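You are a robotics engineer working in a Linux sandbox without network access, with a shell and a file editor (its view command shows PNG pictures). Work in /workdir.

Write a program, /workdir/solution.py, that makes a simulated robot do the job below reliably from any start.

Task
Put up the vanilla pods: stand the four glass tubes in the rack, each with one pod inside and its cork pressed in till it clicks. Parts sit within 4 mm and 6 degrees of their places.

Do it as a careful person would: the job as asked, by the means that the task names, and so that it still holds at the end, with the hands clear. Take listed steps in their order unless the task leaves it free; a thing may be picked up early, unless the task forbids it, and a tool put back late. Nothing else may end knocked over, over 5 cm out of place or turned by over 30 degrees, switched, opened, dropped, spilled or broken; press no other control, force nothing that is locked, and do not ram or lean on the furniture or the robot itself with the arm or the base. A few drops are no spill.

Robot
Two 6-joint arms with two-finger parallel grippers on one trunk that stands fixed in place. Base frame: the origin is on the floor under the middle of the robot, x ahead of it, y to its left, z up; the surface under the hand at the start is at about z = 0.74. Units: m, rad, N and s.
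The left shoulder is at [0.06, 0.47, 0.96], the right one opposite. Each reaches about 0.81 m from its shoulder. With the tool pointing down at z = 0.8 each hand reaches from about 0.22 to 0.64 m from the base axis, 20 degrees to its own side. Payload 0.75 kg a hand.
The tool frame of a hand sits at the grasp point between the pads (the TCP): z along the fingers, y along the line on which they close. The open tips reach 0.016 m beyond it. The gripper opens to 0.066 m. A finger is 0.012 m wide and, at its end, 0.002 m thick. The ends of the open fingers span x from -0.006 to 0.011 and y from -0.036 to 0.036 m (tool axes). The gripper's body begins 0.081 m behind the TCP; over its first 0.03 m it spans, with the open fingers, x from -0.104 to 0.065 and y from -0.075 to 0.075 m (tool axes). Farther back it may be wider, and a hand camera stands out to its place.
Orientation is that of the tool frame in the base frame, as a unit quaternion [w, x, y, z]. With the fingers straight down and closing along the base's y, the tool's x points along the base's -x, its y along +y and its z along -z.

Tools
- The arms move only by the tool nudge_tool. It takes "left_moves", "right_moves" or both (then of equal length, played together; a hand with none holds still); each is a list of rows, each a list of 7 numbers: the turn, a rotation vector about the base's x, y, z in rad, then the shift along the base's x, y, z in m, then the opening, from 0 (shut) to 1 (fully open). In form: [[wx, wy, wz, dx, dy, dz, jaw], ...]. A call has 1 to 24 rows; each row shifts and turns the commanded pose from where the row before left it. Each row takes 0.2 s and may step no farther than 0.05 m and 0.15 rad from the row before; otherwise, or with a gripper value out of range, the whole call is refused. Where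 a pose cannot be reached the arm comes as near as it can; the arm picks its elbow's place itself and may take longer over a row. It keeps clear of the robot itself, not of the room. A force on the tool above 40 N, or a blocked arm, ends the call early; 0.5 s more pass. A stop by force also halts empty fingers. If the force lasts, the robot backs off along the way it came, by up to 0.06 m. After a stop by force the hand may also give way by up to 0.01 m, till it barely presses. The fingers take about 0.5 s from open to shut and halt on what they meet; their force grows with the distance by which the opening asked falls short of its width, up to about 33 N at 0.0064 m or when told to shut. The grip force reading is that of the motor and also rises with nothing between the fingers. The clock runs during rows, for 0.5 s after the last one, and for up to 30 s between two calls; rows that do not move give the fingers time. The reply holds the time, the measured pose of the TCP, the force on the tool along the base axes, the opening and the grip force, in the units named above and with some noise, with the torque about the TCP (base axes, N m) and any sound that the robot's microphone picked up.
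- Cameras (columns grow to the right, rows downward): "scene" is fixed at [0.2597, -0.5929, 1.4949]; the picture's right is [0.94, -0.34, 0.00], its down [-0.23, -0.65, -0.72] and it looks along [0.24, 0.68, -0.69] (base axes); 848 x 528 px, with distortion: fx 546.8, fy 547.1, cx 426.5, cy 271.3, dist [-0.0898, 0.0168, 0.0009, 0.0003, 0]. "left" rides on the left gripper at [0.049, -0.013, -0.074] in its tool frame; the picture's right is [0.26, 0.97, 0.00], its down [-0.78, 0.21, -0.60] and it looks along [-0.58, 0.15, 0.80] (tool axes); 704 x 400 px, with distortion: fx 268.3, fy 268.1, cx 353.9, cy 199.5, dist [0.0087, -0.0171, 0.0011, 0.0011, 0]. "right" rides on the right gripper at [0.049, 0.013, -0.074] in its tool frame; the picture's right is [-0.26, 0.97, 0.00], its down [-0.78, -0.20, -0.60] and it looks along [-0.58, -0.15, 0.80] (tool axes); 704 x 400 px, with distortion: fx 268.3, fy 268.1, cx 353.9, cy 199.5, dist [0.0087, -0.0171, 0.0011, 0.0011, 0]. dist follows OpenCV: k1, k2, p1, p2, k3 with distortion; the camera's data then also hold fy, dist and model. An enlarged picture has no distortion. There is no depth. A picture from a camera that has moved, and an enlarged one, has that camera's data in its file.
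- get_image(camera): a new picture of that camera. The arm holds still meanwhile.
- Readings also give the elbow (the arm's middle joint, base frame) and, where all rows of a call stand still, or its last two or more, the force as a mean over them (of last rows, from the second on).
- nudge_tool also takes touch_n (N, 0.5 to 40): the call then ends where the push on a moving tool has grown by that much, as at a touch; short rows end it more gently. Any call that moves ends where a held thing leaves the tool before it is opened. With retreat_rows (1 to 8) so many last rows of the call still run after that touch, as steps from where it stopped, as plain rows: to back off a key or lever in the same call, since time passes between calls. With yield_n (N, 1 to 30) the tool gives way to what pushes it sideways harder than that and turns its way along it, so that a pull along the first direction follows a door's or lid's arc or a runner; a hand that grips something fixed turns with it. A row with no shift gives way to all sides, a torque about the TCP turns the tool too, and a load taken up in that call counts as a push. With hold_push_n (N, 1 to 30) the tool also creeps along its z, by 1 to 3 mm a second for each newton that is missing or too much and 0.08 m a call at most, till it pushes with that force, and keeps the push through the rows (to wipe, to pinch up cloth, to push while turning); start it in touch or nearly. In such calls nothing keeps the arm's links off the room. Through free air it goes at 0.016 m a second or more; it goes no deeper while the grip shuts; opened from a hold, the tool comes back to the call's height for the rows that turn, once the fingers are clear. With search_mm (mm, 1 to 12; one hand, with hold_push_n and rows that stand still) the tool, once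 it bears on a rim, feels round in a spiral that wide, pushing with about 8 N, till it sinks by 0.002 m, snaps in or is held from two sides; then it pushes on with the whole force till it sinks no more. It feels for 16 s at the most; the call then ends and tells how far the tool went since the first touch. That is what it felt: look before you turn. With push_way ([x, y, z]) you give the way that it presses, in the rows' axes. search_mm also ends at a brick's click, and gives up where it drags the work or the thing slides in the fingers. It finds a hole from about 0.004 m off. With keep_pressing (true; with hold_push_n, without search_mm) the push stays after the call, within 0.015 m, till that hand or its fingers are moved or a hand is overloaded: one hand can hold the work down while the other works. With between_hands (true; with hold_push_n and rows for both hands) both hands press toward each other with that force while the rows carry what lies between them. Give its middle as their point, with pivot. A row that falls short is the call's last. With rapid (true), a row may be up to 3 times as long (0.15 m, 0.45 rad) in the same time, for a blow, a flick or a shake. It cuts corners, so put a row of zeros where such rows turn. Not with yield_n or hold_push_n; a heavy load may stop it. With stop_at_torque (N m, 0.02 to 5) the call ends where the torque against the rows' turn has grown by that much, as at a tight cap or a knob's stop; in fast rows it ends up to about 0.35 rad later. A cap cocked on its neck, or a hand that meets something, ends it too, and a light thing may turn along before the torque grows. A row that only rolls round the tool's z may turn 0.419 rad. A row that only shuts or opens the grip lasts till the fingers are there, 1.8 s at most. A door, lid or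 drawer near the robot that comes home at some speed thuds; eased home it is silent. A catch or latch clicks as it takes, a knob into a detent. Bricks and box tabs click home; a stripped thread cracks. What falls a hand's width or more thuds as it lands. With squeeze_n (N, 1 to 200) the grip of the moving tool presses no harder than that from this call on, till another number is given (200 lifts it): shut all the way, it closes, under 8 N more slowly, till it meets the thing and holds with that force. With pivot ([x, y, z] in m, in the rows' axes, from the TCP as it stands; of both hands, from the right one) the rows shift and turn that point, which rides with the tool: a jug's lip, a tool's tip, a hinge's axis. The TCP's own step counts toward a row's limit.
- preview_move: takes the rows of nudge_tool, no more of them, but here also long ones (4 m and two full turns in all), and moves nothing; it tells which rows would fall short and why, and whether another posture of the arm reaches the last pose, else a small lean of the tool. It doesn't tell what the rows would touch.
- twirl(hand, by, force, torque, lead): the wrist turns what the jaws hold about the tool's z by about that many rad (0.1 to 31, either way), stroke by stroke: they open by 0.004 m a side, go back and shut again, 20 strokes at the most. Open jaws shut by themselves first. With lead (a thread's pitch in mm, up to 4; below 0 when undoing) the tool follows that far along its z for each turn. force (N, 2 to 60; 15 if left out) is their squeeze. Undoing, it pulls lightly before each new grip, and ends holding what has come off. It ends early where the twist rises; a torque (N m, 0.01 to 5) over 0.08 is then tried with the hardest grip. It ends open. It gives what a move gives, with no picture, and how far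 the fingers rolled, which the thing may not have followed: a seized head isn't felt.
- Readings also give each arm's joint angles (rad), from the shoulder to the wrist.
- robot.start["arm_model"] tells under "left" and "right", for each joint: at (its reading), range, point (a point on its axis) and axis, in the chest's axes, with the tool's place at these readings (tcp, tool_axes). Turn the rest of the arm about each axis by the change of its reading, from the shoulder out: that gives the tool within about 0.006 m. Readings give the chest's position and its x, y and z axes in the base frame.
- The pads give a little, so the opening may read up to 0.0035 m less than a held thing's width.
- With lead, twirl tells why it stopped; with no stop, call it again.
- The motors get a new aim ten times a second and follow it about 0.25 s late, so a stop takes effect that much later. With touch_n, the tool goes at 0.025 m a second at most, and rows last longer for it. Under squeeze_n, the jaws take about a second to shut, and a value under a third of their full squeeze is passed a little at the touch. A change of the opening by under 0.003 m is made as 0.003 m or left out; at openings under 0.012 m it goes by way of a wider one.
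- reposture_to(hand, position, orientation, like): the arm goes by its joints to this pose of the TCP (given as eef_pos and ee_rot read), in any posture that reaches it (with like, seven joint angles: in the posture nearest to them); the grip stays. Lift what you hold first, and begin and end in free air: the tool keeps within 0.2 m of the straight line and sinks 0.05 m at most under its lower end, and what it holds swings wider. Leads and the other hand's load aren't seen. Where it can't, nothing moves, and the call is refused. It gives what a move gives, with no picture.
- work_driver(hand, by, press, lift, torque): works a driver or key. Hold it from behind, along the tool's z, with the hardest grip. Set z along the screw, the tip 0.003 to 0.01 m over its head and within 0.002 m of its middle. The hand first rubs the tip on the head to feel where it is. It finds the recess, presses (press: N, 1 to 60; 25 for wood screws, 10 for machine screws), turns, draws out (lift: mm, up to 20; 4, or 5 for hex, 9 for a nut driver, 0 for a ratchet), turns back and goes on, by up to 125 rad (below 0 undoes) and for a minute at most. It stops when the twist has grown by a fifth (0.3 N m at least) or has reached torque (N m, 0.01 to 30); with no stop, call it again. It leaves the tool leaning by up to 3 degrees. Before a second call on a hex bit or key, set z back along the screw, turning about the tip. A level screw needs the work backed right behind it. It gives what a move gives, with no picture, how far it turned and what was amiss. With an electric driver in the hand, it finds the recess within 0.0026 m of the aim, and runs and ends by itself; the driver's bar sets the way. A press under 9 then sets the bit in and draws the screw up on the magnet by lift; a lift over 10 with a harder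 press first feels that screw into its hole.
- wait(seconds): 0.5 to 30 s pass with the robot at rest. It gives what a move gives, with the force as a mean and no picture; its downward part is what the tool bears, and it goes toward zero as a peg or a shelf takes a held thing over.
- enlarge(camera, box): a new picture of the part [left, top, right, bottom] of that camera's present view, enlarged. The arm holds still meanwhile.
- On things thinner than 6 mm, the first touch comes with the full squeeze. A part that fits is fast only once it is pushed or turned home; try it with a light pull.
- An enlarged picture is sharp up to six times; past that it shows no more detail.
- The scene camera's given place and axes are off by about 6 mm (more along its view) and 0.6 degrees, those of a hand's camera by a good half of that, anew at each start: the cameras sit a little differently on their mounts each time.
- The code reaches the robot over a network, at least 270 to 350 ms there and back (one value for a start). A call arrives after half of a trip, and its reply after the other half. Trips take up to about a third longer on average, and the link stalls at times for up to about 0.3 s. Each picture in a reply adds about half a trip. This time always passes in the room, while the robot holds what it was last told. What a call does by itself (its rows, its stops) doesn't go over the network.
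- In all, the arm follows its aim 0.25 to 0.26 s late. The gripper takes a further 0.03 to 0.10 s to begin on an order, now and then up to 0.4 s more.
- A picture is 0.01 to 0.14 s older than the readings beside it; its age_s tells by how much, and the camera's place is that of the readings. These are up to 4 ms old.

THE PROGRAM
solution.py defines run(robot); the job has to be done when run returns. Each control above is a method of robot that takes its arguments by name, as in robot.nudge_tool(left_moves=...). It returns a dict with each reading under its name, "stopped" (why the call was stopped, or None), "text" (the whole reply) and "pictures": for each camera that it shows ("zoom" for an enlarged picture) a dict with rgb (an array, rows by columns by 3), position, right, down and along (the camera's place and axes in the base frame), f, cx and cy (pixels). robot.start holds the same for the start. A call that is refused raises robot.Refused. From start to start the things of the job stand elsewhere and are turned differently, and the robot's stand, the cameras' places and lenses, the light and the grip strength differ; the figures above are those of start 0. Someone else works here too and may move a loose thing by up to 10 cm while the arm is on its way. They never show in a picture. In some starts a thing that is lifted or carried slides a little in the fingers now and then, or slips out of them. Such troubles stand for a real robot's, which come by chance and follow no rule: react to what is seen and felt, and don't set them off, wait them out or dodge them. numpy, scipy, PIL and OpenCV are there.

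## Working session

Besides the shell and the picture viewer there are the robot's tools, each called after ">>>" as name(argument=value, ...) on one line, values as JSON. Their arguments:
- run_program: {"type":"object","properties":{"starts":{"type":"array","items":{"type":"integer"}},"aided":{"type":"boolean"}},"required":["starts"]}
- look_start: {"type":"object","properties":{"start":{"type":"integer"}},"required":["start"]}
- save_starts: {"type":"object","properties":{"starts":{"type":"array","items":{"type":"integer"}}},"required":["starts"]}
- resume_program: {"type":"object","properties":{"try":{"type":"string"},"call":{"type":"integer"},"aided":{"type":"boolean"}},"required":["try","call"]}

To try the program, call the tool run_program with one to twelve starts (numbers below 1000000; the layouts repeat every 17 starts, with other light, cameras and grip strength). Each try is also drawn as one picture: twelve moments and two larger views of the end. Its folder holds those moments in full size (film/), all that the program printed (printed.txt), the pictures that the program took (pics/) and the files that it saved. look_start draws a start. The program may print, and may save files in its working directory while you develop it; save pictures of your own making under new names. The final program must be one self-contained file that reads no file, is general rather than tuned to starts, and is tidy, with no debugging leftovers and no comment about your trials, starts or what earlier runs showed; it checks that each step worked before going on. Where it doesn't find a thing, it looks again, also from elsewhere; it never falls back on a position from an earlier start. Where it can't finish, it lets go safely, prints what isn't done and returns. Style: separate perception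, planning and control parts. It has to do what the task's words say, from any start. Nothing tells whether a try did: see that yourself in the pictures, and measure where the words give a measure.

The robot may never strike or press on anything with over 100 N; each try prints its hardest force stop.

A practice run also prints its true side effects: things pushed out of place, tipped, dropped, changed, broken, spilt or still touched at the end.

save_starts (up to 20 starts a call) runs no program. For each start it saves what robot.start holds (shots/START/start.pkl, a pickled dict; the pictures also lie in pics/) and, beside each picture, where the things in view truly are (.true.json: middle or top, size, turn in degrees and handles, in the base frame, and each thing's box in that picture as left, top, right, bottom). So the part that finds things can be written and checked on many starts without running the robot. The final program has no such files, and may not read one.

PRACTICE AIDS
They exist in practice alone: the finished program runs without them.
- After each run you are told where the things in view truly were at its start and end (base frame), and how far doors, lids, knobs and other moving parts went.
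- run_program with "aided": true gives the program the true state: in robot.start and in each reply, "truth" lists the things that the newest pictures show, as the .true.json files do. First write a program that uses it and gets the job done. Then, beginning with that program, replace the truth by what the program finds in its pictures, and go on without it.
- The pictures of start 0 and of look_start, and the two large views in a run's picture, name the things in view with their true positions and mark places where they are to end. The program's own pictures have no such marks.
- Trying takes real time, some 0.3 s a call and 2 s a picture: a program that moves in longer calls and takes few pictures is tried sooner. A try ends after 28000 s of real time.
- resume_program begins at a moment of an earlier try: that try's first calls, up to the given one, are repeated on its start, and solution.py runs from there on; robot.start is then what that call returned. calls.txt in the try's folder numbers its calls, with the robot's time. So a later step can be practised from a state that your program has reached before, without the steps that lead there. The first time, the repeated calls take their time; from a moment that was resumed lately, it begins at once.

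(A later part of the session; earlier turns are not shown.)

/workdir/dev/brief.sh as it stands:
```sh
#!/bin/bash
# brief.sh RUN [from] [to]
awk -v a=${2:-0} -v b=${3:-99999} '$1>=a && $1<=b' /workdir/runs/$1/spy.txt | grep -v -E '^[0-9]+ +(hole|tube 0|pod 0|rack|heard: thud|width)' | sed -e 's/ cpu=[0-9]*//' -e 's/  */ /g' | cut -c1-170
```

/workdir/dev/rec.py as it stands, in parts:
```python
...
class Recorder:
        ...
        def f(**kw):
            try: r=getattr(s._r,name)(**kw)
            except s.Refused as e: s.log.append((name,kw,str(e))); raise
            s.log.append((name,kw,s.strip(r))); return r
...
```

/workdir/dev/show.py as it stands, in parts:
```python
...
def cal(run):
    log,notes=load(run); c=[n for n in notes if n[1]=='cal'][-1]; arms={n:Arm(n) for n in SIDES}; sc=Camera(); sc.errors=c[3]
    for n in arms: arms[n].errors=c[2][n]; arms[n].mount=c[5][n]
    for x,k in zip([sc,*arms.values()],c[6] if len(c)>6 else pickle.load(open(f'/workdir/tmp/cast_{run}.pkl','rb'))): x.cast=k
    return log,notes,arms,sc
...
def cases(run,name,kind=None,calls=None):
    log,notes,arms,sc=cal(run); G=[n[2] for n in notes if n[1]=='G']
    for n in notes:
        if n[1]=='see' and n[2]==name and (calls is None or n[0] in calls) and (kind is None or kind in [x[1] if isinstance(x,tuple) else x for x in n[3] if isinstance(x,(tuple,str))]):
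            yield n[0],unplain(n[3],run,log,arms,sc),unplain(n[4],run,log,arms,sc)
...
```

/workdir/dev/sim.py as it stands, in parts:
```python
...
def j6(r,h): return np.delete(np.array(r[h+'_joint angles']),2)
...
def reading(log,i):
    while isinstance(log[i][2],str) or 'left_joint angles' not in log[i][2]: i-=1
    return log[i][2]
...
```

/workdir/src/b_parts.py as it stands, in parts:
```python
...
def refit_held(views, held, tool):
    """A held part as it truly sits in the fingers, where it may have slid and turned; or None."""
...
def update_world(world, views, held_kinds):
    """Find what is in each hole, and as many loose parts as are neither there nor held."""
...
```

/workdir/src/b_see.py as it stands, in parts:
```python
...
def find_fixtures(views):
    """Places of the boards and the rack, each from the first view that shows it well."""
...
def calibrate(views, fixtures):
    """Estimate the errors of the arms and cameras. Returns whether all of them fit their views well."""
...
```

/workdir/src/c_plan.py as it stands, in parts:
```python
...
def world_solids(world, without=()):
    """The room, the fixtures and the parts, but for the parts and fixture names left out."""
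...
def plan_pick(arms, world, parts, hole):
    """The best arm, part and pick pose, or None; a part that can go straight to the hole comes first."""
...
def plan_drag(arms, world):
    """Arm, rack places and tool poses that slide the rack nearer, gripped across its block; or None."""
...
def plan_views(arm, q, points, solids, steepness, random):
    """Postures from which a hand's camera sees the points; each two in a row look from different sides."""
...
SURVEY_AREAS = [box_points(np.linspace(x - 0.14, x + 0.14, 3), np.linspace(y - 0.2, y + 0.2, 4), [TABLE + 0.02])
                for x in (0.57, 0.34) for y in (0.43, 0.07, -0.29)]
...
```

```bash
cd /workdir; cat src/d_control.py; cat dev/spy.py dev/trouble.py dev/rec.py
```

```text
# =============================================================================
# Control: moving the arms, gripping, taking pictures
# =============================================================================

class Setback(Exception):
    """A step could not be done or did not work; the job looks again and tries anew."""


class NoPath(Setback):
    """No free way was found; nothing has moved."""


class Hand:
    """Drives one arm, whose soft joints sag and stick within a band of friction round their command."""

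    SAG = np.array([0, -21, -7, 2, 0, 0]) * 1e-3
    FRICTION = np.array([2.5, 10.5, 4.5, 2.5, 2.5, 2]) * 1e-3
    SCATTER = np.array([1, 2, 1.5, 1.5, 1.5, 1.5]) * 1e-3
    STIFFNESS = np.array([64, 200, 235, 75, 80, 60])

    def __init__(self, rig, name):
        self.rig, self.name, self.arm = rig, name, Arm(name)
        self.arm.mount = inverse(self.arm.nominal(self.q)) @ reported_pose(rig.readings["pictures"][name])
        self.sag = self.SAG.copy()
        self.command = None  # joint command; None while it is not known
        self.jaw = 1.0
        self.held = None

    @property
    def q(self):
        return np.delete(np.array(self.rig.readings[self.name + "_joint angles"], float), 2)

    @property
    def pose(self):
        return self.arm.tool(self.q)

    @property
    def opening(self):
        return self.rig.readings[self.name + "_gripper_width"]

    def anchor(self):
        """Command the present posture absolutely, so that the command is known."""
        command = np.clip(self.q, JOINT_LOW - 0.05, JOINT_HIGH + 0.05) + self.sag
        pose = self.arm.nominal(command)
        self.rig.call("reposture_to", hand=self.name, position=pose[:3, 3].tolist(),
                      orientation=np.roll(Rotation.from_matrix(pose[:3, :3]).as_quat(), 1).tolist(),
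                      like=np.insert(command, 2, 0.0).tolist())
        self.command = command

    def send(self, commands, **options):
        """Play joint commands as rows of the tool."""
        if self.command is None:
            self.anchor()
        commands = np.vstack([joint_line(self.command, commands[0], 0.05), commands[1:]])
        poses = self.arm.nominal(commands)
        rows = np.column_stack([turn_between(poses[:-1], poses[1:]), np.diff(poses[:, :3, 3], axis=0),
                                np.full(len(commands) - 1, self.jaw)])
        self.command = None
        for chunk in np.array_split(rows, (len(rows) + 23) // 24):
            reply = self.rig.call("nudge_tool", **{self.name + "_moves": chunk.tolist()}, **options)
            if reply["stopped"] or "out of reach" in reply["text"]:
                raise Setback(f"the {self.name} arm stopped: {reply['stopped'] or 'out of reach'}")
        self.command = commands[-1]

    def follow(self, postures, step=0.028, strain=None):
        """Go through the postures by about `step` metres a row.

        `strain` is added to the commands to bear a load. Without it the way is free and the sag is learned.
        """
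        corners = np.vstack([self.q, postures])
        line = np.vstack([corners[:1]] + [joint_line(a, b, 0.005)[1:] for a, b in zip(corners, corners[1:])])
        poses = self.arm.nominal(line)
        effort = np.maximum(np.linalg.norm(np.diff(poses[:, :3, 3], axis=0), axis=1) / step,
                            np.linalg.norm(turn_between(poses[:-1], poses[1:]), axis=1) / min(0.095, 6 * step))
        effort = np.r_[0, np.cumsum(effort + 1e-9)]
        marks = np.linspace(0, effort[-1], int(effort[-1]) + 2)[1:]
        offset = self.sag if strain is None else self.sag + strain
        commands, reached, way = [], self.q, np.zeros(6)
        for target in np.column_stack([np.interp(marks, effort, joint) for joint in line.T]):
            moving = np.abs(target - reached) > 0.0005
            way = np.where(moving, np.sign(target - reached), way)
            reached = np.where(moving, target, reached)
            commands.append(reached + offset + way * self.FRICTION)
        self.send(np.array(commands + commands[-1:] * 2 + [reached + offset]))
        if strain is None:
            self.sag = np.clip(self.sag + 0.5 * (reached - self.q), self.SAG - 0.02, self.SAG + 0.02)

    def slide(self, pose, step=0.012, strain=None):
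        """Take the tool straight to a pose."""
        line = tool_line(self.arm, self.pose, pose)
        if joint_margin(line[1:]).min() < -0.04 or np.abs(np.diff(line, axis=0)).max() > 0.3:
            raise Setback(f"the {self.name} arm has no straight way")
        self.follow(line[1:], step, strain)

    def settle(self, pose, point=np.zeros(3), tolerance=0.001):
        """Trim the tool's pose, above all at a point of the tool frame, by as few joints as will do."""
        for _ in range(8):
            slopes = self.arm.slopes(self.q, point) * [[1], [1], [0.6], [0.04], [0.04], [0.04]]
            error = np.r_[(carry(pose, point[None]) - carry(self.pose, point[None]))[0] * [1, 1, 0.6],
                          0.04 * turn_between(self.pose, pose)]
            if np.linalg.norm(error) < tolerance:
                return
            trims = []
            for used in itertools.product((0, 1), repeat=6):
                moved = slopes * used
                trim = np.linalg.solve(moved.T @ moved + 1e-4 * np.eye(6), moved.T @ error)
                trims.append((((error - moved @ trim) ** 2).sum() + ((moved * self.SCATTER) ** 2).sum(), trim))
            trim = min(trims, key=lambda entry: entry[0])[1]
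            if not trim.any():
                return
            self.follow([self.q + trim])

    def haul(self, poses):
        """Take the tool through poses against a level drag that is learned on the way."""
        pull = np.zeros(3)
        for pose in poses:
            behind = (pose - self.pose)[:3, 3] * [1, 1, 0]
            strain = self.strain_for(np.linalg.norm(pull) * unit(behind), np.zeros(3))
            self.follow([self.arm.solve(pose)], 0.008, strain)
            pull = min(8.0, max(0.0, np.linalg.norm(pull) + 150 * (pose - self.pose)[:3, 3] @ unit(behind))) * unit(behind)

    def strain_for(self, force, point):
        """Joint deflections with which a point of the tool frame pushes with the force."""
        return force @ self.arm.slopes(self.q, point)[:3] / self.STIFFNESS

    def relax(self):
        """Stop pushing on anything."""
        self.send((self.q + self.sag)[None])

    def grip(self, opening, squeeze=None):
        """Set the opening in metres, and wait for the fingers."""
        self.jaw = float(np.clip(opening / FULL_OPENING, 0, 1))
        if self.command is None:
            self.anchor()
        self.send(np.tile(self.command, (4 if squeeze else 2, 1)), **({"squeeze_n": squeeze} if squeeze else {}))

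    @contextlib.contextmanager
    def way_back(self, pose, opening=None):
        """After a setback in a tight place, stop pushing, open if told, and go straight back to the pose."""
        try:
            yield
        except Setback:
            self.relax()
            if opening is not None:
                self.grip(opening)
            self.slide(pose, strain=0)
            raise


class Rig:
    """The robot with its two hands and three cameras."""

    def __init__(self, robot):
        self.robot, self.readings = robot, dict(robot.start)
        self.lenses = dict(robot.start["pictures"])
        self.scene = Camera()
        self.snaps = 0  # how many the microphone has heard
        self.hands = {name: Hand(self, name) for name in SIDES}

    def call(self, tool, **arguments):
        try:
            reply = getattr(self.robot, tool)(**arguments)
        except self.robot.Refused as refusal:
            raise Setback(f"{tool} was refused: {refusal}") from refusal
        self.readings.update(reply)
        self.snaps += any(line.startswith("heard") and ("snap" in line or "click" in line)
                          for line in reply["text"].splitlines())
        return reply

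    def other(self, hand):
        return next(each for each in self.hands.values() if each is not hand)

    def solids_of(self, hand):
        return arm_solids(hand.arm, hand.q, hand.opening)

    def travel(self, hand, goal, solids):
        """Move a hand through free air to a posture."""
        if np.abs(goal - hand.q).max() < 0.02:
            return
        opening = hand.opening if hand.held else max(hand.opening, hand.jaw * FULL_OPENING)
        path = plan_path(hand.arm, hand.q, goal, opening, solids + self.solids_of(self.other(hand)), hand.held)
        if path is None:
            raise NoPath(f"the {hand.name} arm has no free path")
        hand.follow(path)

    def camera_pose(self, name):
        if name == "scene":
            return self.scene.corrected(reported_pose(self.lenses[name]), None)
        return self.hands[name].pose @ self.hands[name].arm.camera_in_tool()

    def look(self, name, points=None):
        """A view from a camera, enlarged so that it just holds the points; None if they are out of sight."""
        lens = self.lenses[name]
        size = np.array(lens["rgb"].shape[1::-1])
        low, high = np.zeros(2), size
        if points is not None:
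            local = carry(inverse(self.camera_pose(name)), points)
            flat = np.clip(local[:, :2] / np.maximum(local[:, 2:], 0.02), -1.4, 1.4)
            flat *= 1 + lens["dist"][0] * (flat ** 2).sum(1, keepdims=True)
            pixels = np.clip(flat * lens["f"] + [lens["cx"], lens["cy"]], 0, size)
            if np.ptp(pixels, axis=0).min() < 3:
                return None
            span = size * np.clip((np.ptp(pixels, axis=0) / size).max(), 1 / 6, 1)
            low = np.clip((pixels.min(0) + pixels.max(0) - span) / 2, 0, size - span)
            high = low + span
        reply = self.call("enlarge", camera=name, box=np.r_[low, high].round().astype(int).tolist())
        blockers = [(hand.arm, hand.q, hand.opening) for hand in self.hands.values()]
        if name == "scene":
            return View(reply["pictures"]["zoom"], self.scene, None, blockers)
        return View(reply["pictures"]["zoom"], self.hands[name].arm, self.hands[name].q, blockers)

    def look_with(self, names, points):
        return [view for view in (self.look(name, points) for name in names) if view is not None]


# ---- dev: notes on every perception call and job step
import copy
KN={'glass tube':'tube','whole vanilla pod':'pod','cork':'cork'}
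CAP=6; G=np.eye(4); SPY=open('spy.txt','w')
def say(*a): print(len(REC.log)-1,*a,file=SPY,flush=True)
def mm(v): return '['+' '.join('%.1f'%x for x in np.asarray(v)*1e3)+']'
_look=Rig.look
def look(self,name,points=None):
    v=_look(self,name,points)
    if v is not None: v.truth=self.readings.get('truth'); v.call=len(REC.log)-1; v.name=name
    return v
Rig.look=look
def t_all(views):
    out=[]
    for v in views[::-1]:
        for t in v.truth or []:
            if not any(o['name']==t['name'] and np.linalg.norm(np.subtract(o['centre'],t['centre']))<.004 for o in out): out.append(t)
    return out
def t_near(views,name,pos):
    T=[(carry(G,np.array([t['centre']]))[0],t) for t in t_all(views) if KN.get(t['name'],t['name'])==name]
    return min(T,key=lambda e:np.linalg.norm(e[0]-pos)) if T else (None,None)
def err(views,kind,pose):
    c,t=t_near(views,kind,pose[:3,3]); tilt='%.0f'%np.degrees(np.arccos(np.clip(pose[2,2],-1,1)))
    return 'at'+mm(pose[:3,3])+' tilt '+tilt if c is None else 'err'+mm(pose[:3,3]-c)+' tilt %s/%s'%(tilt,t['tilt'])
def plain(a):
    if isinstance(a,View): return ('view',a.call,a.pose.copy())
    if isinstance(a,Part): return ('part',a.kind,a.pose.copy(),a.score)
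    if isinstance(a,World): return ('world',copy.deepcopy(a.fixtures),[plain(p) for p in a.loose],copy.deepcopy(a.filled),copy.deepcopy(a.misses))
    if isinstance(a,Hand): return a.name
    if isinstance(a,(list,tuple)): return [plain(b) for b in a]
    if callable(a): return None
    return copy.deepcopy(a)
def spied(name,tell):
    f=globals()[name]
    def g(*a,**k):
        before=plain(a); r=f(*a,**k); REC.note('see',name,before,plain(r),plain(a)); tell(r,before,*a); return r
    globals()[name]=g
def t_cal(r,b,views,fixtures):
    global G
    T={t['name']:t for t in t_all(views)}; names={'rack':'tube rack','tube board':'tube board','pod board':'pod board'}
    if all(n in T for n in names.values()):
        A=np.array([T[names[n]]['centre'][:2] for n in fixtures]); B=np.array([fixtures[n][:2] for n in fixtures]); a=A-A.mean(0); b=B-B.mean(0)
        yaw=np.arctan2((a[:,0]*b[:,1]-a[:,1]*b[:,0]).sum(),(a*b).sum()); G=flat_pose(*B.mean(0),yaw)@flat_pose(*-A.mean(0),0)
    REC.note('G',G); say('  calibrate',r,mm(G[:2,3]))
spied('calibrate',t_cal)
def t_world(r,b,w,views,held):
    c,t=t_near(views,'tube rack',np.zeros(3)); rk=w.fixtures['rack']
    say('  world rack',rk.round(3),'' if c is None else mm(rk[:2]-c[:2]),'|'.join(''.join(s[0] if s!='click' else '!' for s in STAGES if s in f) for f in w.filled))
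    for k in KINDS:
        if any(p.kind==k for p in w.loose): say('   ',k,'; '.join('%.2f %s'%(p.score,err(views,k,p.pose)) for p in w.loose if p.kind==k))
spied('update_world',t_world)
def t_cont(r,b,views,w,h):
    if not(r or w.filled[h]): return
    vs=views; t,c=(fit_seated(vs,k,w.seat(k,h)) for k in('tube','cork'))
    say('    hole',h,'tube %.2f cork %.2f'%(t.score,c.score),'shadow',['%s %.2f'%(v.name[0],s) for v in vs for s in [pod_shadow(v,t.pose)] if s is not None])
spied('find_contents',t_cont)
spied('follow_fixture',lambda r,b,v,n,p: r is p or say('  moved',n,(r-p).round(3)))
spied('refit_rack',lambda r,b,v,p: say('  rack',None if r is None else mm(r-p)))
spied('refit_loose',lambda r,b,v,p,f: say('  near',p.kind,None if r is None else '%.2f moved %.1f %s'%(r.score,1e3*end_distance(p,r.pose),err(v,p.kind,r.pose))))
def t_reg(r,b,v,at):
    c=at[:3,3] if at.ndim==2 else np.r_[at[:2],RACK_TOP]; w=c-v.pose[:3,3]
    say('   reg',v.name,r,mm(carry(v.pose@inverse(b[0][2]),c[None])[0]-c),'head %.0f'%np.degrees(np.arctan2(w[1],w[0])))
spied('register_on_rack',t_reg); spied('register_on_tube',t_reg)
def t_held(r,b,views,held,tool):
    if r is None: return say('  held None')
    W=tool@r.pose; rel=''
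    if held.kind!='tube':
        c,t=t_near(views,'tube',W[:3,3])
        if c is not None: s=min((JOB.world.seat('tube',h) for h in range(4)),key=lambda s:distance(s,W))[:3,3]; rel='tube off '+mm(s-c)
    say('  held %s %.2f foot moved'%(held.kind,r.score),mm(carry(tool,(foot(r)-foot(held))[None])[0]-tool[:3,3]),err(views,held.kind,W),rel)
spied('refit_held',t_held)
def stepped(name,f):
    def g(self,*a,**k):
        global JOB
        JOB=self; args=[x.name if isinstance(x,Hand) else x for x in a if isinstance(x,(Hand,int,str))]
        REC.note('job',name,args,time.process_time())
        if name in('choose','draw_rack','survey','lay_down','put_in','press'): REC.note('state',name,plain(self.world),[plain(h.held) for h in self.hands],[h.q for h in self.hands])
        if name not in('lower','let_go','choose'): say(name,*args,'t=%.0f cpu=%.0f'%(self.rig.readings['t'],time.process_time()))
        try: r=f(self,*a,**k)
        except Setback as s:
            if not hasattr(s,'told'): s.told=say('SETBACK in',name,s)
            if sum(self.setbacks.values())>=CAP: raise RuntimeError('dev cap')
            REC.save(); raise
        if name=='calibrate': REC.note('cal',{h.name:h.arm.errors.copy() for h in self.hands},self.rig.scene.errors.copy(),copy.deepcopy(self.world.fixtures),{h.name:h.arm.mount for h in self.hands},[x.cast for x in [self.rig.scene]+[h.arm for h in self.hands]])
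        if name=='lower': say('  lower',r,mm((a[0].pose-a[1])[:3,3]))
        if name=='choose': say('  chose',r[0].name,mm(r[1].pose[:3,3]),'lean %.0f angle %.0f'%tuple(np.degrees(np.arccos([-r[2][2,2],-r[2][:3,2]@r[1].pose[:3,2]]))))
        if name=='fetch': say('  width',*['%.1f'%(1e3*h.opening) for h in self.hands if h.held])
        if name in('survey','put_in'): REC.save()
        return r
    return g
for _n in ('calibrate','survey','search','draw_rack','choose','fetch','lay_down','lower','press','put_in','wind_up'): setattr(Job,_n,stepped(_n,getattr(Job,_n)))
_settle=Hand.settle
def settle(self,pose,point=np.zeros(3),tolerance=.001):
    n=len(REC.log); e0=(carry(self.pose,point[None])-carry(pose,point[None]))[0]; _settle(self,pose,point,tolerance)
    REC.note('settle',len(REC.log)-n,tolerance,e0,(carry(self.pose,point[None])-carry(pose,point[None]))[0],turn_between(pose,self.pose))
Hand.settle=settle
_call=Rig.call
def call(self,tool,**k):
    r=_call(self,tool,**k)
    for l in r['text'].splitlines():
        if l.startswith(('heard','stopped')): say('   ',l[:100],np.round(r.get('left_ft_force',0)),np.round(r.get('right_ft_force',0)))
    return r
Rig.call=call


# ---- dev: drop parts on purpose
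CAP=12; COUNT=collections.Counter(); DROPS={}
_fetch=Job.fetch
def fetch(self,kind,hole):
    if not DROPS:
        rnd=np.random.default_rng(int(1e4*abs(self.rig.robot.start['left_eef_pos'][0]))+int(self.rig.robot.start['pictures']['scene']['f']*100))
        DROPS['pod',int(rnd.integers(1,5))]=rnd.choice([0,0,.3,.6,.85]); DROPS[str(rnd.choice(['tube','cork'])),int(rnd.integers(1,5))]=rnd.choice([0,.3,.6,.85]); print(DROPS)
    _fetch(self,kind,hole); COUNT[kind]+=1
    share=DROPS.get((kind,COUNT[kind]))
    if share is None: return
    hand=next(h for h in self.hands if h.held); place=self.plan_place(hand,hole)
    if share>0 and place is not None:
        self.make_room(hand,place)
        path=plan_path(hand.arm,hand.q,hand.arm.solve(lifted(place,rise(hand.held,HOVER))),hand.opening,world_solids(self.world)+self.rig.solids_of(self.rig.other(hand)),hand.held)
        if path is not None:
            c=[hand.q]+path; line=np.vstack([joint_line(a,b) for a,b in zip(c,c[1:])]); hand.follow(line[1:int(share*len(line))+2])
    say('DROP',kind,share,mm(hand.pose[:3,3])); hand.grip(.04); hand.grip(0); self.check_hold(hand)
Job.fetch=fetch


# ---- dev harness
import pickle,time,traceback
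class Recorder:
    def __init__(s,robot): s._r=robot; s.start=robot.start; s.Refused=robot.Refused; s.log=[('start',{},s.strip(robot.start))]; s.notes=[]
    def strip(s,r):
        r=dict(r)
        if 'pictures' in r: r['pictures']={k:{**{a:b for a,b in p.items() if a!='rgb'},'shape':p['rgb'].shape} for k,p in r['pictures'].items()}
        return r
    def __getattr__(s,name):
        def f(**kw):
            try: r=getattr(s._r,name)(**kw)
            except s.Refused as e: s.log.append((name,kw,str(e))); raise
            s.log.append((name,kw,s.strip(r))); return r
        return f
    def note(s,*a): s.notes.append((len(s.log)-1,)+a)
    def save(s): pickle.dump((s.log,s.notes),open('log.pkl','wb'))
_run=run
def run(robot):
    global REC
    REC=Recorder(robot)
    try: _run(REC)
    except Exception: traceback.print_exc()
    REC.save()
```

```bash
cd /workdir; ls runs/020_start40 | head -30; cat runs/020_start40/printed.txt | tail -20; dev/brief.sh 020_start40 380 600 | tail -50; tail -5 runs/020_start40/calls.txt | cut -c1-200
```

```text
calls.txt
film
film.png
log.pkl
pics
printed.txt
solution.py
spy.txt
Setback: the right arm stopped: stopped in row 4 (right hand): the force on the tool passed its limit at 40 N (the readings are from after the stop); the commanded pose is now the measured one.
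{('pod', 4): np.float64(0.6), ('cork', 1): np.float64(0.6)}
Setback: the part slipped out of the fingers.
Setback: no pod is within reach.
Setback: no pod is within reach.
Setback: no pod is within reach.
382 lower True [-0.0 -0.1 -0.6]
387 fetch pod 0 t=1064
387 chose right [604.5 -128.6 764.3] lean 22 angle 110
392 near pod 0.66 moved 1.1 err[0.1 0.2 0.3] tilt 90/90
407 DROP pod 0.6 [348.3 -8.9 978.5]
409 survey t=1123
429 world rack [ 0.392 0.031 -0.12 ] [0.5 -1.6] t|tp|tp|tp
429 cork 0.58 err[1.1 -0.3 0.1] tilt 179/180; 0.58 err[0.8 -0.2 -0.3] tilt 1/0; 0.56 err[1.1 -0.2 -0.4] tilt 2/0; 0.55 err[0.5 0.4 -0.5] tilt 0/0
429 fetch pod 0 t=1172
429 SETBACK in choose no pod is within reach
429 survey t=1172
446 world rack [ 0.392 0.031 -0.121] [0.5 -1.6] t|tp|tp|tp
446 cork 0.59 err[0.8 -0.1 -0.3] tilt 1/0; 0.58 err[-0.5 0.2 0.6] tilt 1/0; 0.53 err[1.6 0.1 -1.2] tilt 3/0; 0.52 err[1.2 -0.3 -0.3] tilt 179/180
446 fetch pod 0 t=1235
446 search pod t=1235
452 SETBACK in choose no pod is within reach
452 survey t=1282
468 world rack [ 0.392 0.031 -0.121] [0.5 -1.6] t|tp|tp|tp
468 cork 0.58 err[0.9 -0.0 -0.6] tilt 1/0; 0.57 err[-0.2 0.3 0.5] tilt 1/0; 0.54 err[1.0 0.1 -0.6] tilt 1/0; 0.52 err[1.1 -0.4 0.1] tilt 179/180
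468 fetch pod 0 t=1319
468 search pod t=1319
474 SETBACK in choose no pod is within reach
474 survey t=1366
490 world rack [ 0.392 0.031 -0.121] [0.5 -1.6] t|tp|tp|tp
490 cork 0.60 err[0.8 -0.2 -0.3] tilt 1/0; 0.59 err[1.4 0.4 -1.6] tilt 1/0; 0.57 err[-0.3 0.2 0.7] tilt 1/0; 0.57 err[1.3 -0.2 -0.6] tilt 180/180
490 fetch pod 0 t=1410
490 search pod t=1410
499 1470.2 s enlarge
500 1474.5 s nudge_tool
501 1474.9 s enlarge
502 1480.2 s nudge_tool
503 1485.9 s enlarge
```

```bash
cd /workdir; cat dev/show.py; cat dev/t48.py; cat dev/t44.py; ls runs/020_start40/pics | tail -8; tail -12 runs/020_start40/calls.txt; free -m
```

```text
from sim import *
def cal(run):
    log,notes=load(run); c=[n for n in notes if n[1]=='cal'][-1]; arms={n:Arm(n) for n in SIDES}; sc=Camera(); sc.errors=c[3]
    for n in arms: arms[n].errors=c[2][n]; arms[n].mount=c[5][n]
    for x,k in zip([sc,*arms.values()],c[6] if len(c)>6 else pickle.load(open(f'/workdir/tmp/cast_{run}.pkl','rb'))): x.cast=k
    return log,notes,arms,sc
def draw(v,kind,T,half=None,n=260,O=None,c=None):
    o=outline(kind); im,M=crop(v,T[:3,3] if c is None else c,half or LENGTH[kind]/2+.015,n); px,d,s=o.project(v,T[None]); px=(px[0]-M[:,2])/M[0,0]; k=3*len(o.strokes); s=np.c_[np.repeat(s[:,:k//3],3,1),s[:,k//3:]]>.05
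    for j,(p,q) in enumerate(zip(px,s[0])):
        if q and np.abs(p).max()<5000: cv2.circle(im,tuple(np.rint(p*8).astype(int)),7,(255,0,0) if j<k else (0,0,255),-1,cv2.LINE_AA,3)
    return im
if __name__=='__main__':
    run=sys.argv[1]; log,notes,arms,sc=cal(run); C=commands(log); a,b=int(sys.argv[2]),int(sys.argv[3])
    for i in range(a,min(b,len(log))):
        name,kw,r=log[i]
        if name=='nudge_tool' and not isinstance(r,str):
            h='left' if 'left_moves' in kw else 'right'; q=j6(r,h); T=arms[h].tool(q)
            extra=[l for l in r['text'].split('\n') if not l.startswith(('t:','left','right','chest'))]
            print(i,'%.0f'%r['t'],h[0],len(kw[h+'_moves']),(T[:3,3]*1e3).round(1),'lag',((C[i][h]-q)*1e3).round().astype(int),'F',np.round(r[h+'_ft_force']).astype(int),'w%.1f'%(r[h+'_gripper_width']*1e3),' '.join(extra)[:90])
        else: print(i,name,kw.get('camera',''))
        for n in notes:
            if n[0]==i and n[1]=='job': print('   >',n[2],n[3])
            if n[0]==i and n[1]=='settle': print('   settle',n[2],(n[4]*1e3).round(1),(n[5]*1e3).round(1),np.degrees(n[6]).round(1))
def unplain(a,run,log,arms,sc):
    if isinstance(a,tuple) and a[0]=='view':
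        v=getview(run,log,a[1],arms,sc)
        if len(a)>2: v.pose=a[2].copy()
        return v
    if isinstance(a,tuple) and a[0]=='part': return Part(a[1],a[2].copy(),a[3])
    if isinstance(a,tuple) and a[0]=='world': return World({k:v.copy() for k,v in a[1].items()},[Part(p[1],p[2].copy(),p[3]) for p in a[2]],[set(s) for s in a[3]],list(a[4]) if isinstance(a[4],list) else [])
    if isinstance(a,list): return [unplain(b,run,log,arms,sc) for b in a]
    return a
def cases(run,name,kind=None,calls=None):
    log,notes,arms,sc=cal(run); G=[n[2] for n in notes if n[1]=='G']
    for n in notes:
        if n[1]=='see' and n[2]==name and (calls is None or n[0] in calls) and (kind is None or kind in [x[1] if isinstance(x,tuple) else x for x in n[3] if isinstance(x,(tuple,str))]):
            yield n[0],unplain(n[3],run,log,arms,sc),unplain(n[4],run,log,arms,sc)
RUNS=('016_start0','016_start3','016_start11','016_start12')
from show import *
KN={'glass tube':'tube','whole vanilla pod':'pod','cork':'cork'}
def report(run,c,a):
    w,vs,held=a; t0=time.time(); update_world(w,vs,held); log,notes=load(run); G=[n[2] for n in notes if n[1]=='G'][0]
    T=[(KN[t['name']],carry(G,np.array([t['centre']]))[0],t['tilt']) for v in vs for t in v.truth or [] if t['name'] in KN]
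    out=''
    for p in w.loose:
        e=min([t for t in T if t[0]==p.kind],key=lambda t:np.linalg.norm(t[1]-p.pose[:3,3])); d=np.linalg.norm(e[1]-p.pose[:3,3])*1e3; dt=abs(np.degrees(np.arccos(np.clip(p.pose[2,2],-1,1)))-e[2])
        out+=' %s%.2f'%(p.kind[0],p.score)+('(%.0fmm %.0f°)'%(d,dt) if d>4 or dt>12 else '')
    print(run[4:],c,'|'.join(''.join(s[0] for s in KINDS if s in f) for f in w.filled),out,'%.0fs'%(time.time()-t0),flush=True)
for spec in sys.argv[1:]:
    run,calls=spec.split(':')
    for c,a,r in cases(run,'update_world',calls=list(map(int,calls.split(',')))): report(run,c,a)
from t42 import *
kind=sys.argv[1]; rnd=np.random.default_rng(int(sys.argv[2]))
for it in range(int(sys.argv[3])):
    w=tworld(int(rnd.integers(17))); w.fixtures['rack']=RACK_GOAL+rnd.uniform(-.5,.5,3)*RACK_SLACK; w.loose=[]
    w.filled=[set(KINDS[:KINDS.index(kind)]) for _ in HOLES]; t0=time.time()
    while 1:
        if kind=='cork':
            u=rnd.uniform(-1,1,2)*[.125+.08,.11+.08]; c=(flat_pose(*w.fixtures['pod board'])@np.r_[u,0,1])[:3]; tl=rnd.choice([0,90,90,180,180]); on=(np.abs(u)<[.115,.1]).all()
            c[2]=TABLE+.008*on+(.014 if tl==90 else .013)
        else: c=np.r_[rnd.uniform(.26,.66),rnd.uniform(-.35,.45),TABLE+(.0033 if kind=='pod' else .012)]; tl=90
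        P=shift(c)@turn(2,rnd.uniform(0,6.3))@turn(1,np.radians(tl))
        if c[0]<.67 and gap(carry(P,spine(kind,9 if kind!='cork' else 3)[slice(1,2) if kind=='cork' else slice(None)]),world_solids(w)[1:]).min()>{'cork':.0129,'pod':.003,'tube':.012}[kind]: break
    w.loose=[Part(kind,P,.6)]; g=gap(carry(P,spine(kind,9)),world_solids(w,w.loose)[1:]).min()
    print(c.round(3),'gap%.0f'%(g*1e3),do(w,kind,int(rnd.integers(4))).split('[')[0],'%.0fs'%(time.time()-t0),flush=True)
552_zoom.json
552_zoom.png
554_zoom.json
554_zoom.png
556_zoom.json
556_zoom.png
558_zoom.json
558_zoom.png
492 1446.8 s nudge_tool
493 1447.2 s enlarge
494 1452.0 s nudge_tool
495 1452.5 s enlarge
496 1458.0 s nudge_tool
497 1464.0 s enlarge
498 1469.8 s nudge_tool
499 1470.2 s enlarge
500 1474.5 s nudge_tool
501 1474.9 s enlarge
502 1480.2 s nudge_tool
503 1485.9 s enlarge
               total        used        free      shared  buff/cache   available
Mem:            3984         351        3657          13         199        3632
Swap:              0           0           0
```

```bash
cd /workdir; cat src/b_see.py
```

```text
# =============================================================================
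# Perception: views, calibration, finding and fitting things
# =============================================================================

TABLE_TONE = np.array([4.9, -0.4, 0.05])


class Camera:
    """A fixed camera, with the same interface for calibration as an arm."""

    ERROR_SPREAD = [0.006, 0.006, 0.01] + [0.01] * 3

    def __init__(self):
        self.errors = np.zeros(6)
        self.cast = np.zeros(3)

    def corrected(self, reported, q):
        return reported @ twist(self.errors)


def reported_pose(picture):
    pose = shift(picture["position"])
    axes = np.array([picture["right"], picture["down"], picture["along"]], float).T
    pose[:3, :3] = Rotation.from_matrix(axes).as_matrix()
    return pose


class View:
    """A picture without distortion, its carrier (an arm or the fixed camera) and what hides things."""

    def __init__(self, picture, carrier, q=None, blockers=()):
        self.rgb = np.ascontiguousarray(picture["rgb"])
        self.focal, self.middle = picture["f"], np.array([picture["cx"], picture["cy"]])
        self.reported, self.carrier, self.q = reported_pose(picture), carrier, q
        self.size = np.array(self.rgb.shape[1::-1])
        self.blockers = blockers
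        self.maps = {}
        self.refresh()

    def refresh(self):
        """Take over the carrier's calibration and draw how far off the robot is in each pixel."""
        self.pose = self.carrier.corrected(self.reported, self.q)
        self.hidden_beyond = np.full(self.rgb.shape[:2], 9.0, np.float32)
        drawn = [self.project(piece) for arm, q, opening in self.blockers for piece in arm.pieces(q, opening)]
        for pixels, depth in sorted(drawn, key=lambda entry: -entry[1].mean()):
            ahead = depth > 0.012
            if ahead.sum() > 2:
                hull = cv2.convexHull(np.clip(pixels[ahead], -9999, 9999).astype(np.int32))
                cv2.fillConvexPoly(self.hidden_beyond, hull, float(depth[ahead].mean()))
                cv2.polylines(self.hidden_beyond, [hull], True, float(depth[ahead].mean()), 7)

    def hide_behind(self, solid):
        """Note that a block hides what lies behind it."""
        pose, half, _ = solid
        camera = pose @ self.pose
        columns, rows = np.meshgrid(*[(np.arange(size) - middle) / self.focal for size, middle in zip(self.size, self.middle)])
        rays = np.dstack([columns, rows, np.ones_like(rows)]) @ camera[:3, :3].T + 1e-9
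        a, b = (-half - camera[:3, 3]) / rays, (half - camera[:3, 3]) / rays
        enters, leaves = np.minimum(a, b).max(-1), np.maximum(a, b).min(-1)
        np.minimum(self.hidden_beyond, np.where((0 < enters) & (enters < leaves), enters + 0.006, 9.0), out=self.hidden_beyond)

    def tones(self):
        """Log brightness, red against green and yellow against blue, without the camera's colour cast."""
        mixing = np.array([[0.33, 0.33, 0.33], [2, -2, 0], [0.8, 0.8, -1.6]])
        return cv2.transform(np.log(self.rgb.astype(np.float32) + 12), np.column_stack([mixing, -self.carrier.cast]))

    def project(self, points, pose=None):
        """Pixels and depths of world points."""
        pose = self.pose if pose is None else pose
        local = (points - pose[:3, 3]) @ pose[:3, :3]
        depth = local[..., 2]
        return local[..., :2] * (self.focal / np.maximum(depth, 0.005))[..., None] + self.middle, depth

    def lookup(self, image, pixels):
        flat = pixels.reshape(-1, 2).astype(np.float32)
        flat = np.resize(flat, (len(flat) // 1024 + 1, 1024, 2))
        values = cv2.remap(image, flat, None, cv2.INTER_LINEAR, borderMode=cv2.BORDER_REPLICATE)
        return values.reshape((-1,) + image.shape[2:])[:pixels.size // 2].reshape(pixels.shape[:-1] + image.shape[2:])

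    def shows(self, pixels, depth):
        inside = ((pixels > 2) & (pixels < self.size - 3)).all(-1) & (depth > 0.02)
        return inside & (depth < self.lookup(self.hidden_beyond, pixels))


def rectangle_edges(half, z, count):
    """Points along a rectangle and the outward direction at each."""
    along = np.linspace(-0.9, 0.9, count)
    points, outward = [], []
    for axis, sign in itertools.product((0, 1), (-1, 1)):
        side = np.zeros((count, 3))
        side[:, axis], side[:, 1 - axis], side[:, 2] = sign * half[axis], along * half[1 - axis], z
        points.append(side)
        outward.append(np.tile(sign * np.eye(3)[axis], (count, 1)))
    return np.vstack(points), np.vstack(outward)


def circle(count):
    angles = np.arange(count) * 2 * np.pi / count
    return np.stack([np.cos(angles), np.sin(angles), 0 * angles], -1)


def fixture_edges(name):
    """Points on a fixture's upper edges, their outward directions, and which lie round holes."""
    if name != "rack":
        points, outward = rectangle_edges(BOARD_HALF[name], BOARD_TOP, 14)
        return points, outward, np.zeros(len(points), bool)
    points, outward = rectangle_edges(RACK_BLOCK_HALF, RACK_TOP, 8)
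    rims = [HOLE_RADIUS * circle(12) + [x, 0, RACK_TOP] for x in HOLES]
    return (np.vstack([points] + rims), np.vstack([outward] + [circle(12)] * len(HOLES)),
            np.arange(len(points) + 12 * len(HOLES)) >= len(points))


def warmth(view):
    """Red against green: wood stands out from the table whatever the light."""
    rgb = cv2.GaussianBlur(view.rgb.astype(np.float32), (0, 0), 0.7)
    return (rgb[..., 0] - rgb[..., 1]) / (rgb[..., 0] + rgb[..., 1] + 20)


def fixture_map(view):
    """Two channels that are high on wood and in holes, scaled so that a clear edge is a step of one."""
    if "fixture" not in view.maps:
        grey = cv2.GaussianBlur(view.rgb.astype(np.float32).mean(2), (0, 0), 0.7)
        view.maps["fixture"] = np.dstack([warmth(view) / 0.11, -np.log(grey + 25) / 0.8])
    return view.maps["fixture"]


def edge_contrast(view, inner, outer, rim, pose=None):
    """Step between points inside and outside of fixture edges, and whether the view shows them."""
    (near, depth), (far, _) = view.project(inner, pose), view.project(outer, pose)
    steps = view.lookup(fixture_map(view), near) - view.lookup(fixture_map(view), far)
    shown = view.shows(far, depth)
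    return np.clip(np.where(rim, steps[..., 1], steps[..., 0]), -0.5, 1) * shown, shown


def fixture_score(views, name, places, spread):
    """How well a fixture fits the views at each place (x, y, yaw), from 0 to 1."""
    points, outward, rim = (column[::2] for column in fixture_edges(name))
    ledge = RACK_FOOT_HALF[1] - RACK_BLOCK_HALF[1] if name == "rack" else 0.0
    foot = points * [1, 1, 0] + TABLE * UP + (spread + ledge) * outward
    scores = []
    for chunk in np.array_split(places, len(places) // 4000 + 1):
        poses = flat_pose(*chunk.T)
        inner, outer, below = (carry(poses, each) for each in (points - spread * outward, points + spread * outward, foot))
        total, count = 0, 0
        for view in views:
            facing = (((view.pose[:3, 3] - inner) * (outer - inner)).sum(-1) > 0) & ~rim
            steps, shown = edge_contrast(view, inner, np.where(facing[..., None], below, outer), rim)
            total, count = total + steps, count + shown
        scores.append(total / np.maximum(count, 1) @ ((1 + rim) / (1 + rim).sum()))
    return np.concatenate(scores)


def climb(score, start, spread, rounds=6, count=120):
    """Maximise a function of parameter rows by sampling round the best ones so far."""
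    random = np.random.default_rng(1)
    best, cover = np.array(start, float), np.diag(np.square(spread))
    for _ in range(rounds):
        trials = np.vstack([best, random.multivariate_normal(best, cover, count)])
        values = score(trials)
        elite = trials[np.argsort(-values)[:count // 10]]
        cover = 0.8 * (elite - best).T @ (elite - best) / len(elite) + 0.1 * cover
        best = elite[0]
    return best, values.max()


FIXTURE_RANGE = {  # x, y, yaw
    "tube board": ((0.44, 0.70), (0.18, 0.58), (-0.45, 0.45)),
    "pod board": ((0.44, 0.70), (-0.38, 0.02), (-0.45, 0.45)),
    "rack": ((0.27, 0.73), (-0.22, 0.36), (-np.pi / 2, np.pi / 2))}


def find_fixture(views, name, spans):
    """Place (x, y, yaw) of a board or of the rack within the spans, or None."""
    steps = np.array([0.012, 0.012, 0.12])
    places = np.column_stack(grid(*[np.arange(*span, step) for span, step in zip(spans, steps)]))
    seeds = places[np.argsort(-fixture_score(views, name, places, 0.009))[:4]]
    place, score = max((climb(lambda rows: fixture_score(views, name, rows, 0.004), seed, steps / 2)
                        for seed in seeds), key=lambda found: found[1])
    return place if score > 0.4 else None


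def find_fixtures(views):
    """Places of the boards and the rack, each from the first view that shows it well."""
    fixtures = {}
    for (name, spans), view in itertools.product(FIXTURE_RANGE.items(), views):
        if name not in fixtures and (place := find_fixture([view], name, spans)) is not None:
            fixtures[name] = place
    return fixtures


def follow_fixture(views, name, place):
    """Place of a fixture that may have been moved; the known one holds unless another fits clearly better."""
    reach = np.array([0.13, 0.13, FIXTURE_RANGE[name][2][1]])
    found = find_fixture(views, name, np.column_stack([place - reach, place + reach]))
    if found is None:
        return place
    found[2] = place[2] + (found[2] - place[2] + np.pi / 2) % np.pi - np.pi / 2
    known, new = fixture_score(views, name, np.array([place, found]), 0.004)
    return found if new > known + 0.08 else place


def refit_rack(views, place):
    """Exact place of the rack, which is within millimetres of the given one; or None."""
    fixtures = {"rack": place.copy()}
    for reach, softness in ((0.02, 2.0), (0.012, 1.0), (0.008, 0.7)):
        adjust(views, [match_edges(view, fixtures, reach) for view in views], fixtures, [], softness)
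    return fixtures["rack"] if fixture_score(views, "rack", fixtures["rack"][None], 0.004)[0] > 0.3 else None


def rack_outline(place, top=RACK_TOP):
    return carry(flat_pose(*place), box_points([-0.13, 0.13], [-0.06, 0.06], [TABLE, top]))


def placed_edges(fixtures):
    """Edge points, outward directions and rim flags of all fixtures, in the world."""
    columns = []
    for name, place in fixtures.items():
        points, outward, rim = fixture_edges(name)
        pose = flat_pose(*place)
        columns.append((carry(pose, points), outward @ pose[:3, :3].T, rim))
    return [np.concatenate(column) for column in zip(*columns)]


def aim_roughly(view, fixtures):
    """Match the fixtures' edges by turning the camera only. Returns edge indices, pixels and normals."""
    points, outward, rim = placed_edges(fixtures)
    spread = np.minimum(0.022 * np.linalg.norm(points - view.pose[:3, 3], axis=1), 0.009)[:, None] * outward
    probes = [carry(inverse(view.pose), points + sign * spread) for sign in (-1, 1)]

    def score(turns):
        spins = twist(np.column_stack([0 * turns, turns]))
        inner, outer = (carry(inverse(spins), each) for each in probes)
        return edge_contrast(view, inner, outer, rim, np.eye(4))[0].sum(-1)

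    span = np.radians(np.arange(-9, 9.1, 1.2))
    turns = np.column_stack(grid(span, span, span[1::3]))
    best, _ = climb(score, turns[score(turns).argmax()], np.radians([0.7, 0.7, 1.5]), 3)
    return match_edges(view, fixtures, 0.02, view.pose @ twist(np.r_[0, 0, 0, best]))


def match_edges(view, fixtures, reach, pose=None):
    """Find the fixtures' edges within the angle `reach` of where they should be."""
    pose = view.pose if pose is None else pose
    points, outward, rim = placed_edges(fixtures)
    pixels, depth = view.project(points, pose)
    along = unit(view.project(points + 1e-4 * np.cross(outward, UP), pose)[0] - pixels)
    normals = along[:, ::-1] * [1, -1]
    normals *= np.sign(((view.project(points + 1e-4 * outward, pose)[0] - pixels) * normals).sum(1))[:, None]
    width = max(1.0, view.focal * 0.0008 / np.linalg.norm(points.mean(0) - pose[:3, 3]))
    span = max(2.0, reach * view.focal * min(1.0, 0.35 / np.linalg.norm(points.mean(0) - pose[:3, 3])))
    offsets = np.arange(-int(4 * span / width) - 4, int(4 * span / width) + 5) * width / 4
    probes = pixels[:, None] + normals[:, None] * offsets[:, None]
    values = view.lookup(fixture_map(view), probes)
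    colours = view.lookup(view.rgb.astype(np.float32), probes)
    profile = np.where(rim[:, None], -colours.mean(-1), colours[..., 0] - colours[..., 1])
    fall = cv2.blur(profile[:, :-8] - profile[:, 8:], (3, 1))
    peak = fall.argmax(1)
    rows = np.arange(len(points))
    step = (values[rows, peak] - values[rows, peak + 8])[rows, rim.astype(int)]
    found = probes[rows, peak + 4]
    faces_away = ((pose[:3, 3] - points) * outward).sum(1) < 0
    good = (view.shows(found, depth) & (rim | faces_away) & (step > 0.35)
            & (peak > 0) & (peak < fall.shape[1] - 1))
    return np.flatnonzero(good), found[good], normals[good]


def adjust(views, matches, fixtures, carriers, softness):
    """Bundle adjustment of the fixtures' places and the carriers' errors; returns the median miss in pixels."""
    blocks = [carrier.errors for carrier in carriers] + list(fixtures.values())
    priors = np.concatenate([carrier.ERROR_SPREAD for carrier in carriers] + [[0.02, 0.02, 0.1]] * len(fixtures))
    slots = [(values, k) for values in blocks for k in range(len(values))]
    errors = sum(len(carrier.errors) for carrier in carriers)

    def misses(view, match, points):
        indices, pixels, normals = match
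        seen = view.project(points[indices], view.carrier.corrected(view.reported, view.q))[0]
        return ((seen - pixels) * normals).sum(1) / max(1.0, view.focal / 1000)

    for _ in range(2):
        points = placed_edges(fixtures)[0]
        now = [misses(view, match, points) for view, match in zip(views, matches)]
        slopes = np.zeros((sum(map(len, now)), len(slots)))
        for column, (values, k) in enumerate(slots):
            values[k] += 1e-5
            moved = points if column < errors else placed_edges(fixtures)[0]
            slopes[:, column] = 1e5 * np.concatenate([
                misses(view, match, moved) - before if column >= errors or values is view.carrier.errors
                else 0 * before for view, match, before in zip(views, matches, now)])
            values[k] -= 1e-5
        miss = np.concatenate(now)
        weighted = slopes.T / (1 + (miss / softness) ** 2) / max(1.0, softness ** 2)
        pull = np.array([values[k] for values, k in slots]) * (np.arange(len(slots)) < errors) / priors ** 2
        change = np.linalg.solve(weighted @ slopes + np.diag(priors ** -2.0), -weighted @ miss - pull)
        for (values, k), amount in zip(slots, change):
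            values[k] += amount
    return float(np.median(np.abs(miss))) if len(miss) else np.inf


def register_on_rack(view, place):
    """Correct a view's pose so that it shows the rack right at its place. Returns whether that worked."""
    fixtures, start, error = {"rack": place}, view.pose, np.zeros(6)
    points, stiffness = placed_edges(fixtures)[0], np.repeat([0.003, 0.004], 3) ** -2.0
    for reach, softness in ((0.03, 3.0), (0.015, 1.5), (0.008, 1.0), (0.006, 0.7)):
        indices, pixels, normals = match_edges(view, fixtures, reach)
        miss, *moved = (((view.project(points[indices], start @ twist(error + step))[0] - pixels) * normals).sum(1)
                        / max(1.0, view.focal / 1000) for step in 1e-5 * np.eye(7, 6, -1))
        slopes = 1e5 * (np.array(moved) - miss)
        weighted = slopes / (1 + (miss / softness) ** 2) / max(1.0, softness ** 2)
        error -= np.linalg.solve(weighted @ slopes.T + np.diag(stiffness), weighted @ miss + stiffness * error)
        view.pose = start @ twist(error)
    agreeing = normals[np.abs(miss) < 1]
    return np.linalg.eigvalsh(agreeing.T @ agreeing)[0] > 2.5


def balance_colours(views, fixtures):
    """Set each camera's colour cast so that the bare table has its usual tone."""
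    points = WORK_AREA[gap(WORK_AREA, world_solids(World(fixtures))[1:]) > 0.04]
    samples = {}
    for view in views:
        pixels, depth = view.project(points)
        samples.setdefault(view.carrier, []).extend(view.lookup(view.tones(), pixels)[view.shows(pixels, depth)])
    for carrier, tones in samples.items():
        carrier.cast += (np.median(tones, 0) - TABLE_TONE) * [0, 1, 1]


def calibrate(views, fixtures):
    """Estimate the errors of the arms and cameras. Returns whether all of them fit their views well."""
    carriers = list(dict.fromkeys(view.carrier for view in views))
    matches = [aim_roughly(view, fixtures) if view.q is not None else match_edges(view, fixtures, 0.03)
               for view in views]
    for softness in (20, 8, 3):
        adjust(views, matches, fixtures, carriers, softness)
    for reach, softness in ((0.03, 2.5), (0.02, 1.5), (0.012, 1.0), (0.008, 0.7)):
        for view in views:
            view.refresh()
        if reach == 0.02:
            for name, place in fixtures.items():
                place[:] = climb(lambda rows: fixture_score(views, name, rows, 0.005), place, [0.01, 0.01, 0.02], 4)[0]
        matches = [match_edges(view, fixtures, reach) for view in views]
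        miss = adjust(views, matches, fixtures, carriers, softness)
    for view in views:
        view.refresh()
    good = [view.carrier for view, match in zip(views, matches) if len(match[0]) > 15]
    return miss < 0.5 and all(good.count(carrier) >= 6 for carrier in carriers if isinstance(carrier, Arm))
```

```bash
cd /workdir/dev; cat > t60.py <<'E'
from show import *
import tracemalloc,resource
def peak(name,f):
    tracemalloc.start(); t0=time.time(); r=f(); c,p=tracemalloc.get_traced_memory(); tracemalloc.stop(); print(name,'cur %.0f peak %.0f MB  %.0fs rss %.0f'%(c/1e6,p/1e6,time.time()-t0,resource.getrusage(0).ru_maxrss/1e3),flush=True); return r
run='020_start40'; log,notes,arms,sc=cal(run)
print('rss',resource.getrusage(0).ru_maxrss/1e3)
c,a,r=next(cases(run,'update_world',calls=[490]))
w,vs,held=a; print(len(vs),[ (v.name,v.rgb.shape) for v in vs])
peak('update',lambda: update_world(w,vs,held)); print([list(v.maps) for v in vs])
rnd=np.random.default_rng(0)
for area in SURVEY_AREAS[1:5]:
    peak('views',lambda: plan_views(arms['left'],j6(reading(log,490),'left'),area,world_solids(w),1.0,rnd))
peak('pick',lambda: plan_pick(list(arms.values()),w,[p for p in w.loose if p.kind=='cork'],0))
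w.fixtures['rack']=np.array([.6,.07,0.]); peak('drag',lambda: plan_drag(list(arms.values()),w))
c,a,r=next(cases(run,'refit_held')); peak('held',lambda: refit_held(*a))
c,a,r=next(cases(run,'calibrate')); peak('fix',lambda: find_fixtures(a[0])); peak('cal',lambda: calibrate(*a))
E
python t60.py
```

```text
rss 109.08
9 [('scene', (527, 848, 3)), ('scene', (527, 848, 3)), ('scene', (527, 848, 3)), ('scene', (527, 848, 3)), ('scene', (527, 848, 3)), ('scene', (527, 848, 3)), ('scene', (527, 848, 3)), ('left', (397, 704, 3)), ('left', (397, 704, 3))]
update cur 353 peak 416 MB  31s rss 563
[[4, 2, 1, 3, 0], [4, 3, 1, 2], [3, 2, 1, 4, 0], [2, 1, 0, 3], [4, 2, 1, 0, 3], [3, 2, 0, 1], [2, 0, 1, 3, 4], [4, 3, 1, 2, 0], [4, 3, 2, 5, 1, 0, 6]]
views cur 0 peak 64 MB  0s rss 600
views cur 0 peak 4 MB  0s rss 600
views cur 0 peak 167 MB  1s rss 722
views cur 0 peak 109 MB  1s rss 722
pick cur 0 peak 43 MB  2s rss 722
drag cur 0 peak 92 MB  5s rss 722
held cur 75 peak 107 MB  1s rss 722
fix cur 4 peak 40 MB  1s rss 722
cal cur 85 peak 95 MB  10s rss 722
```

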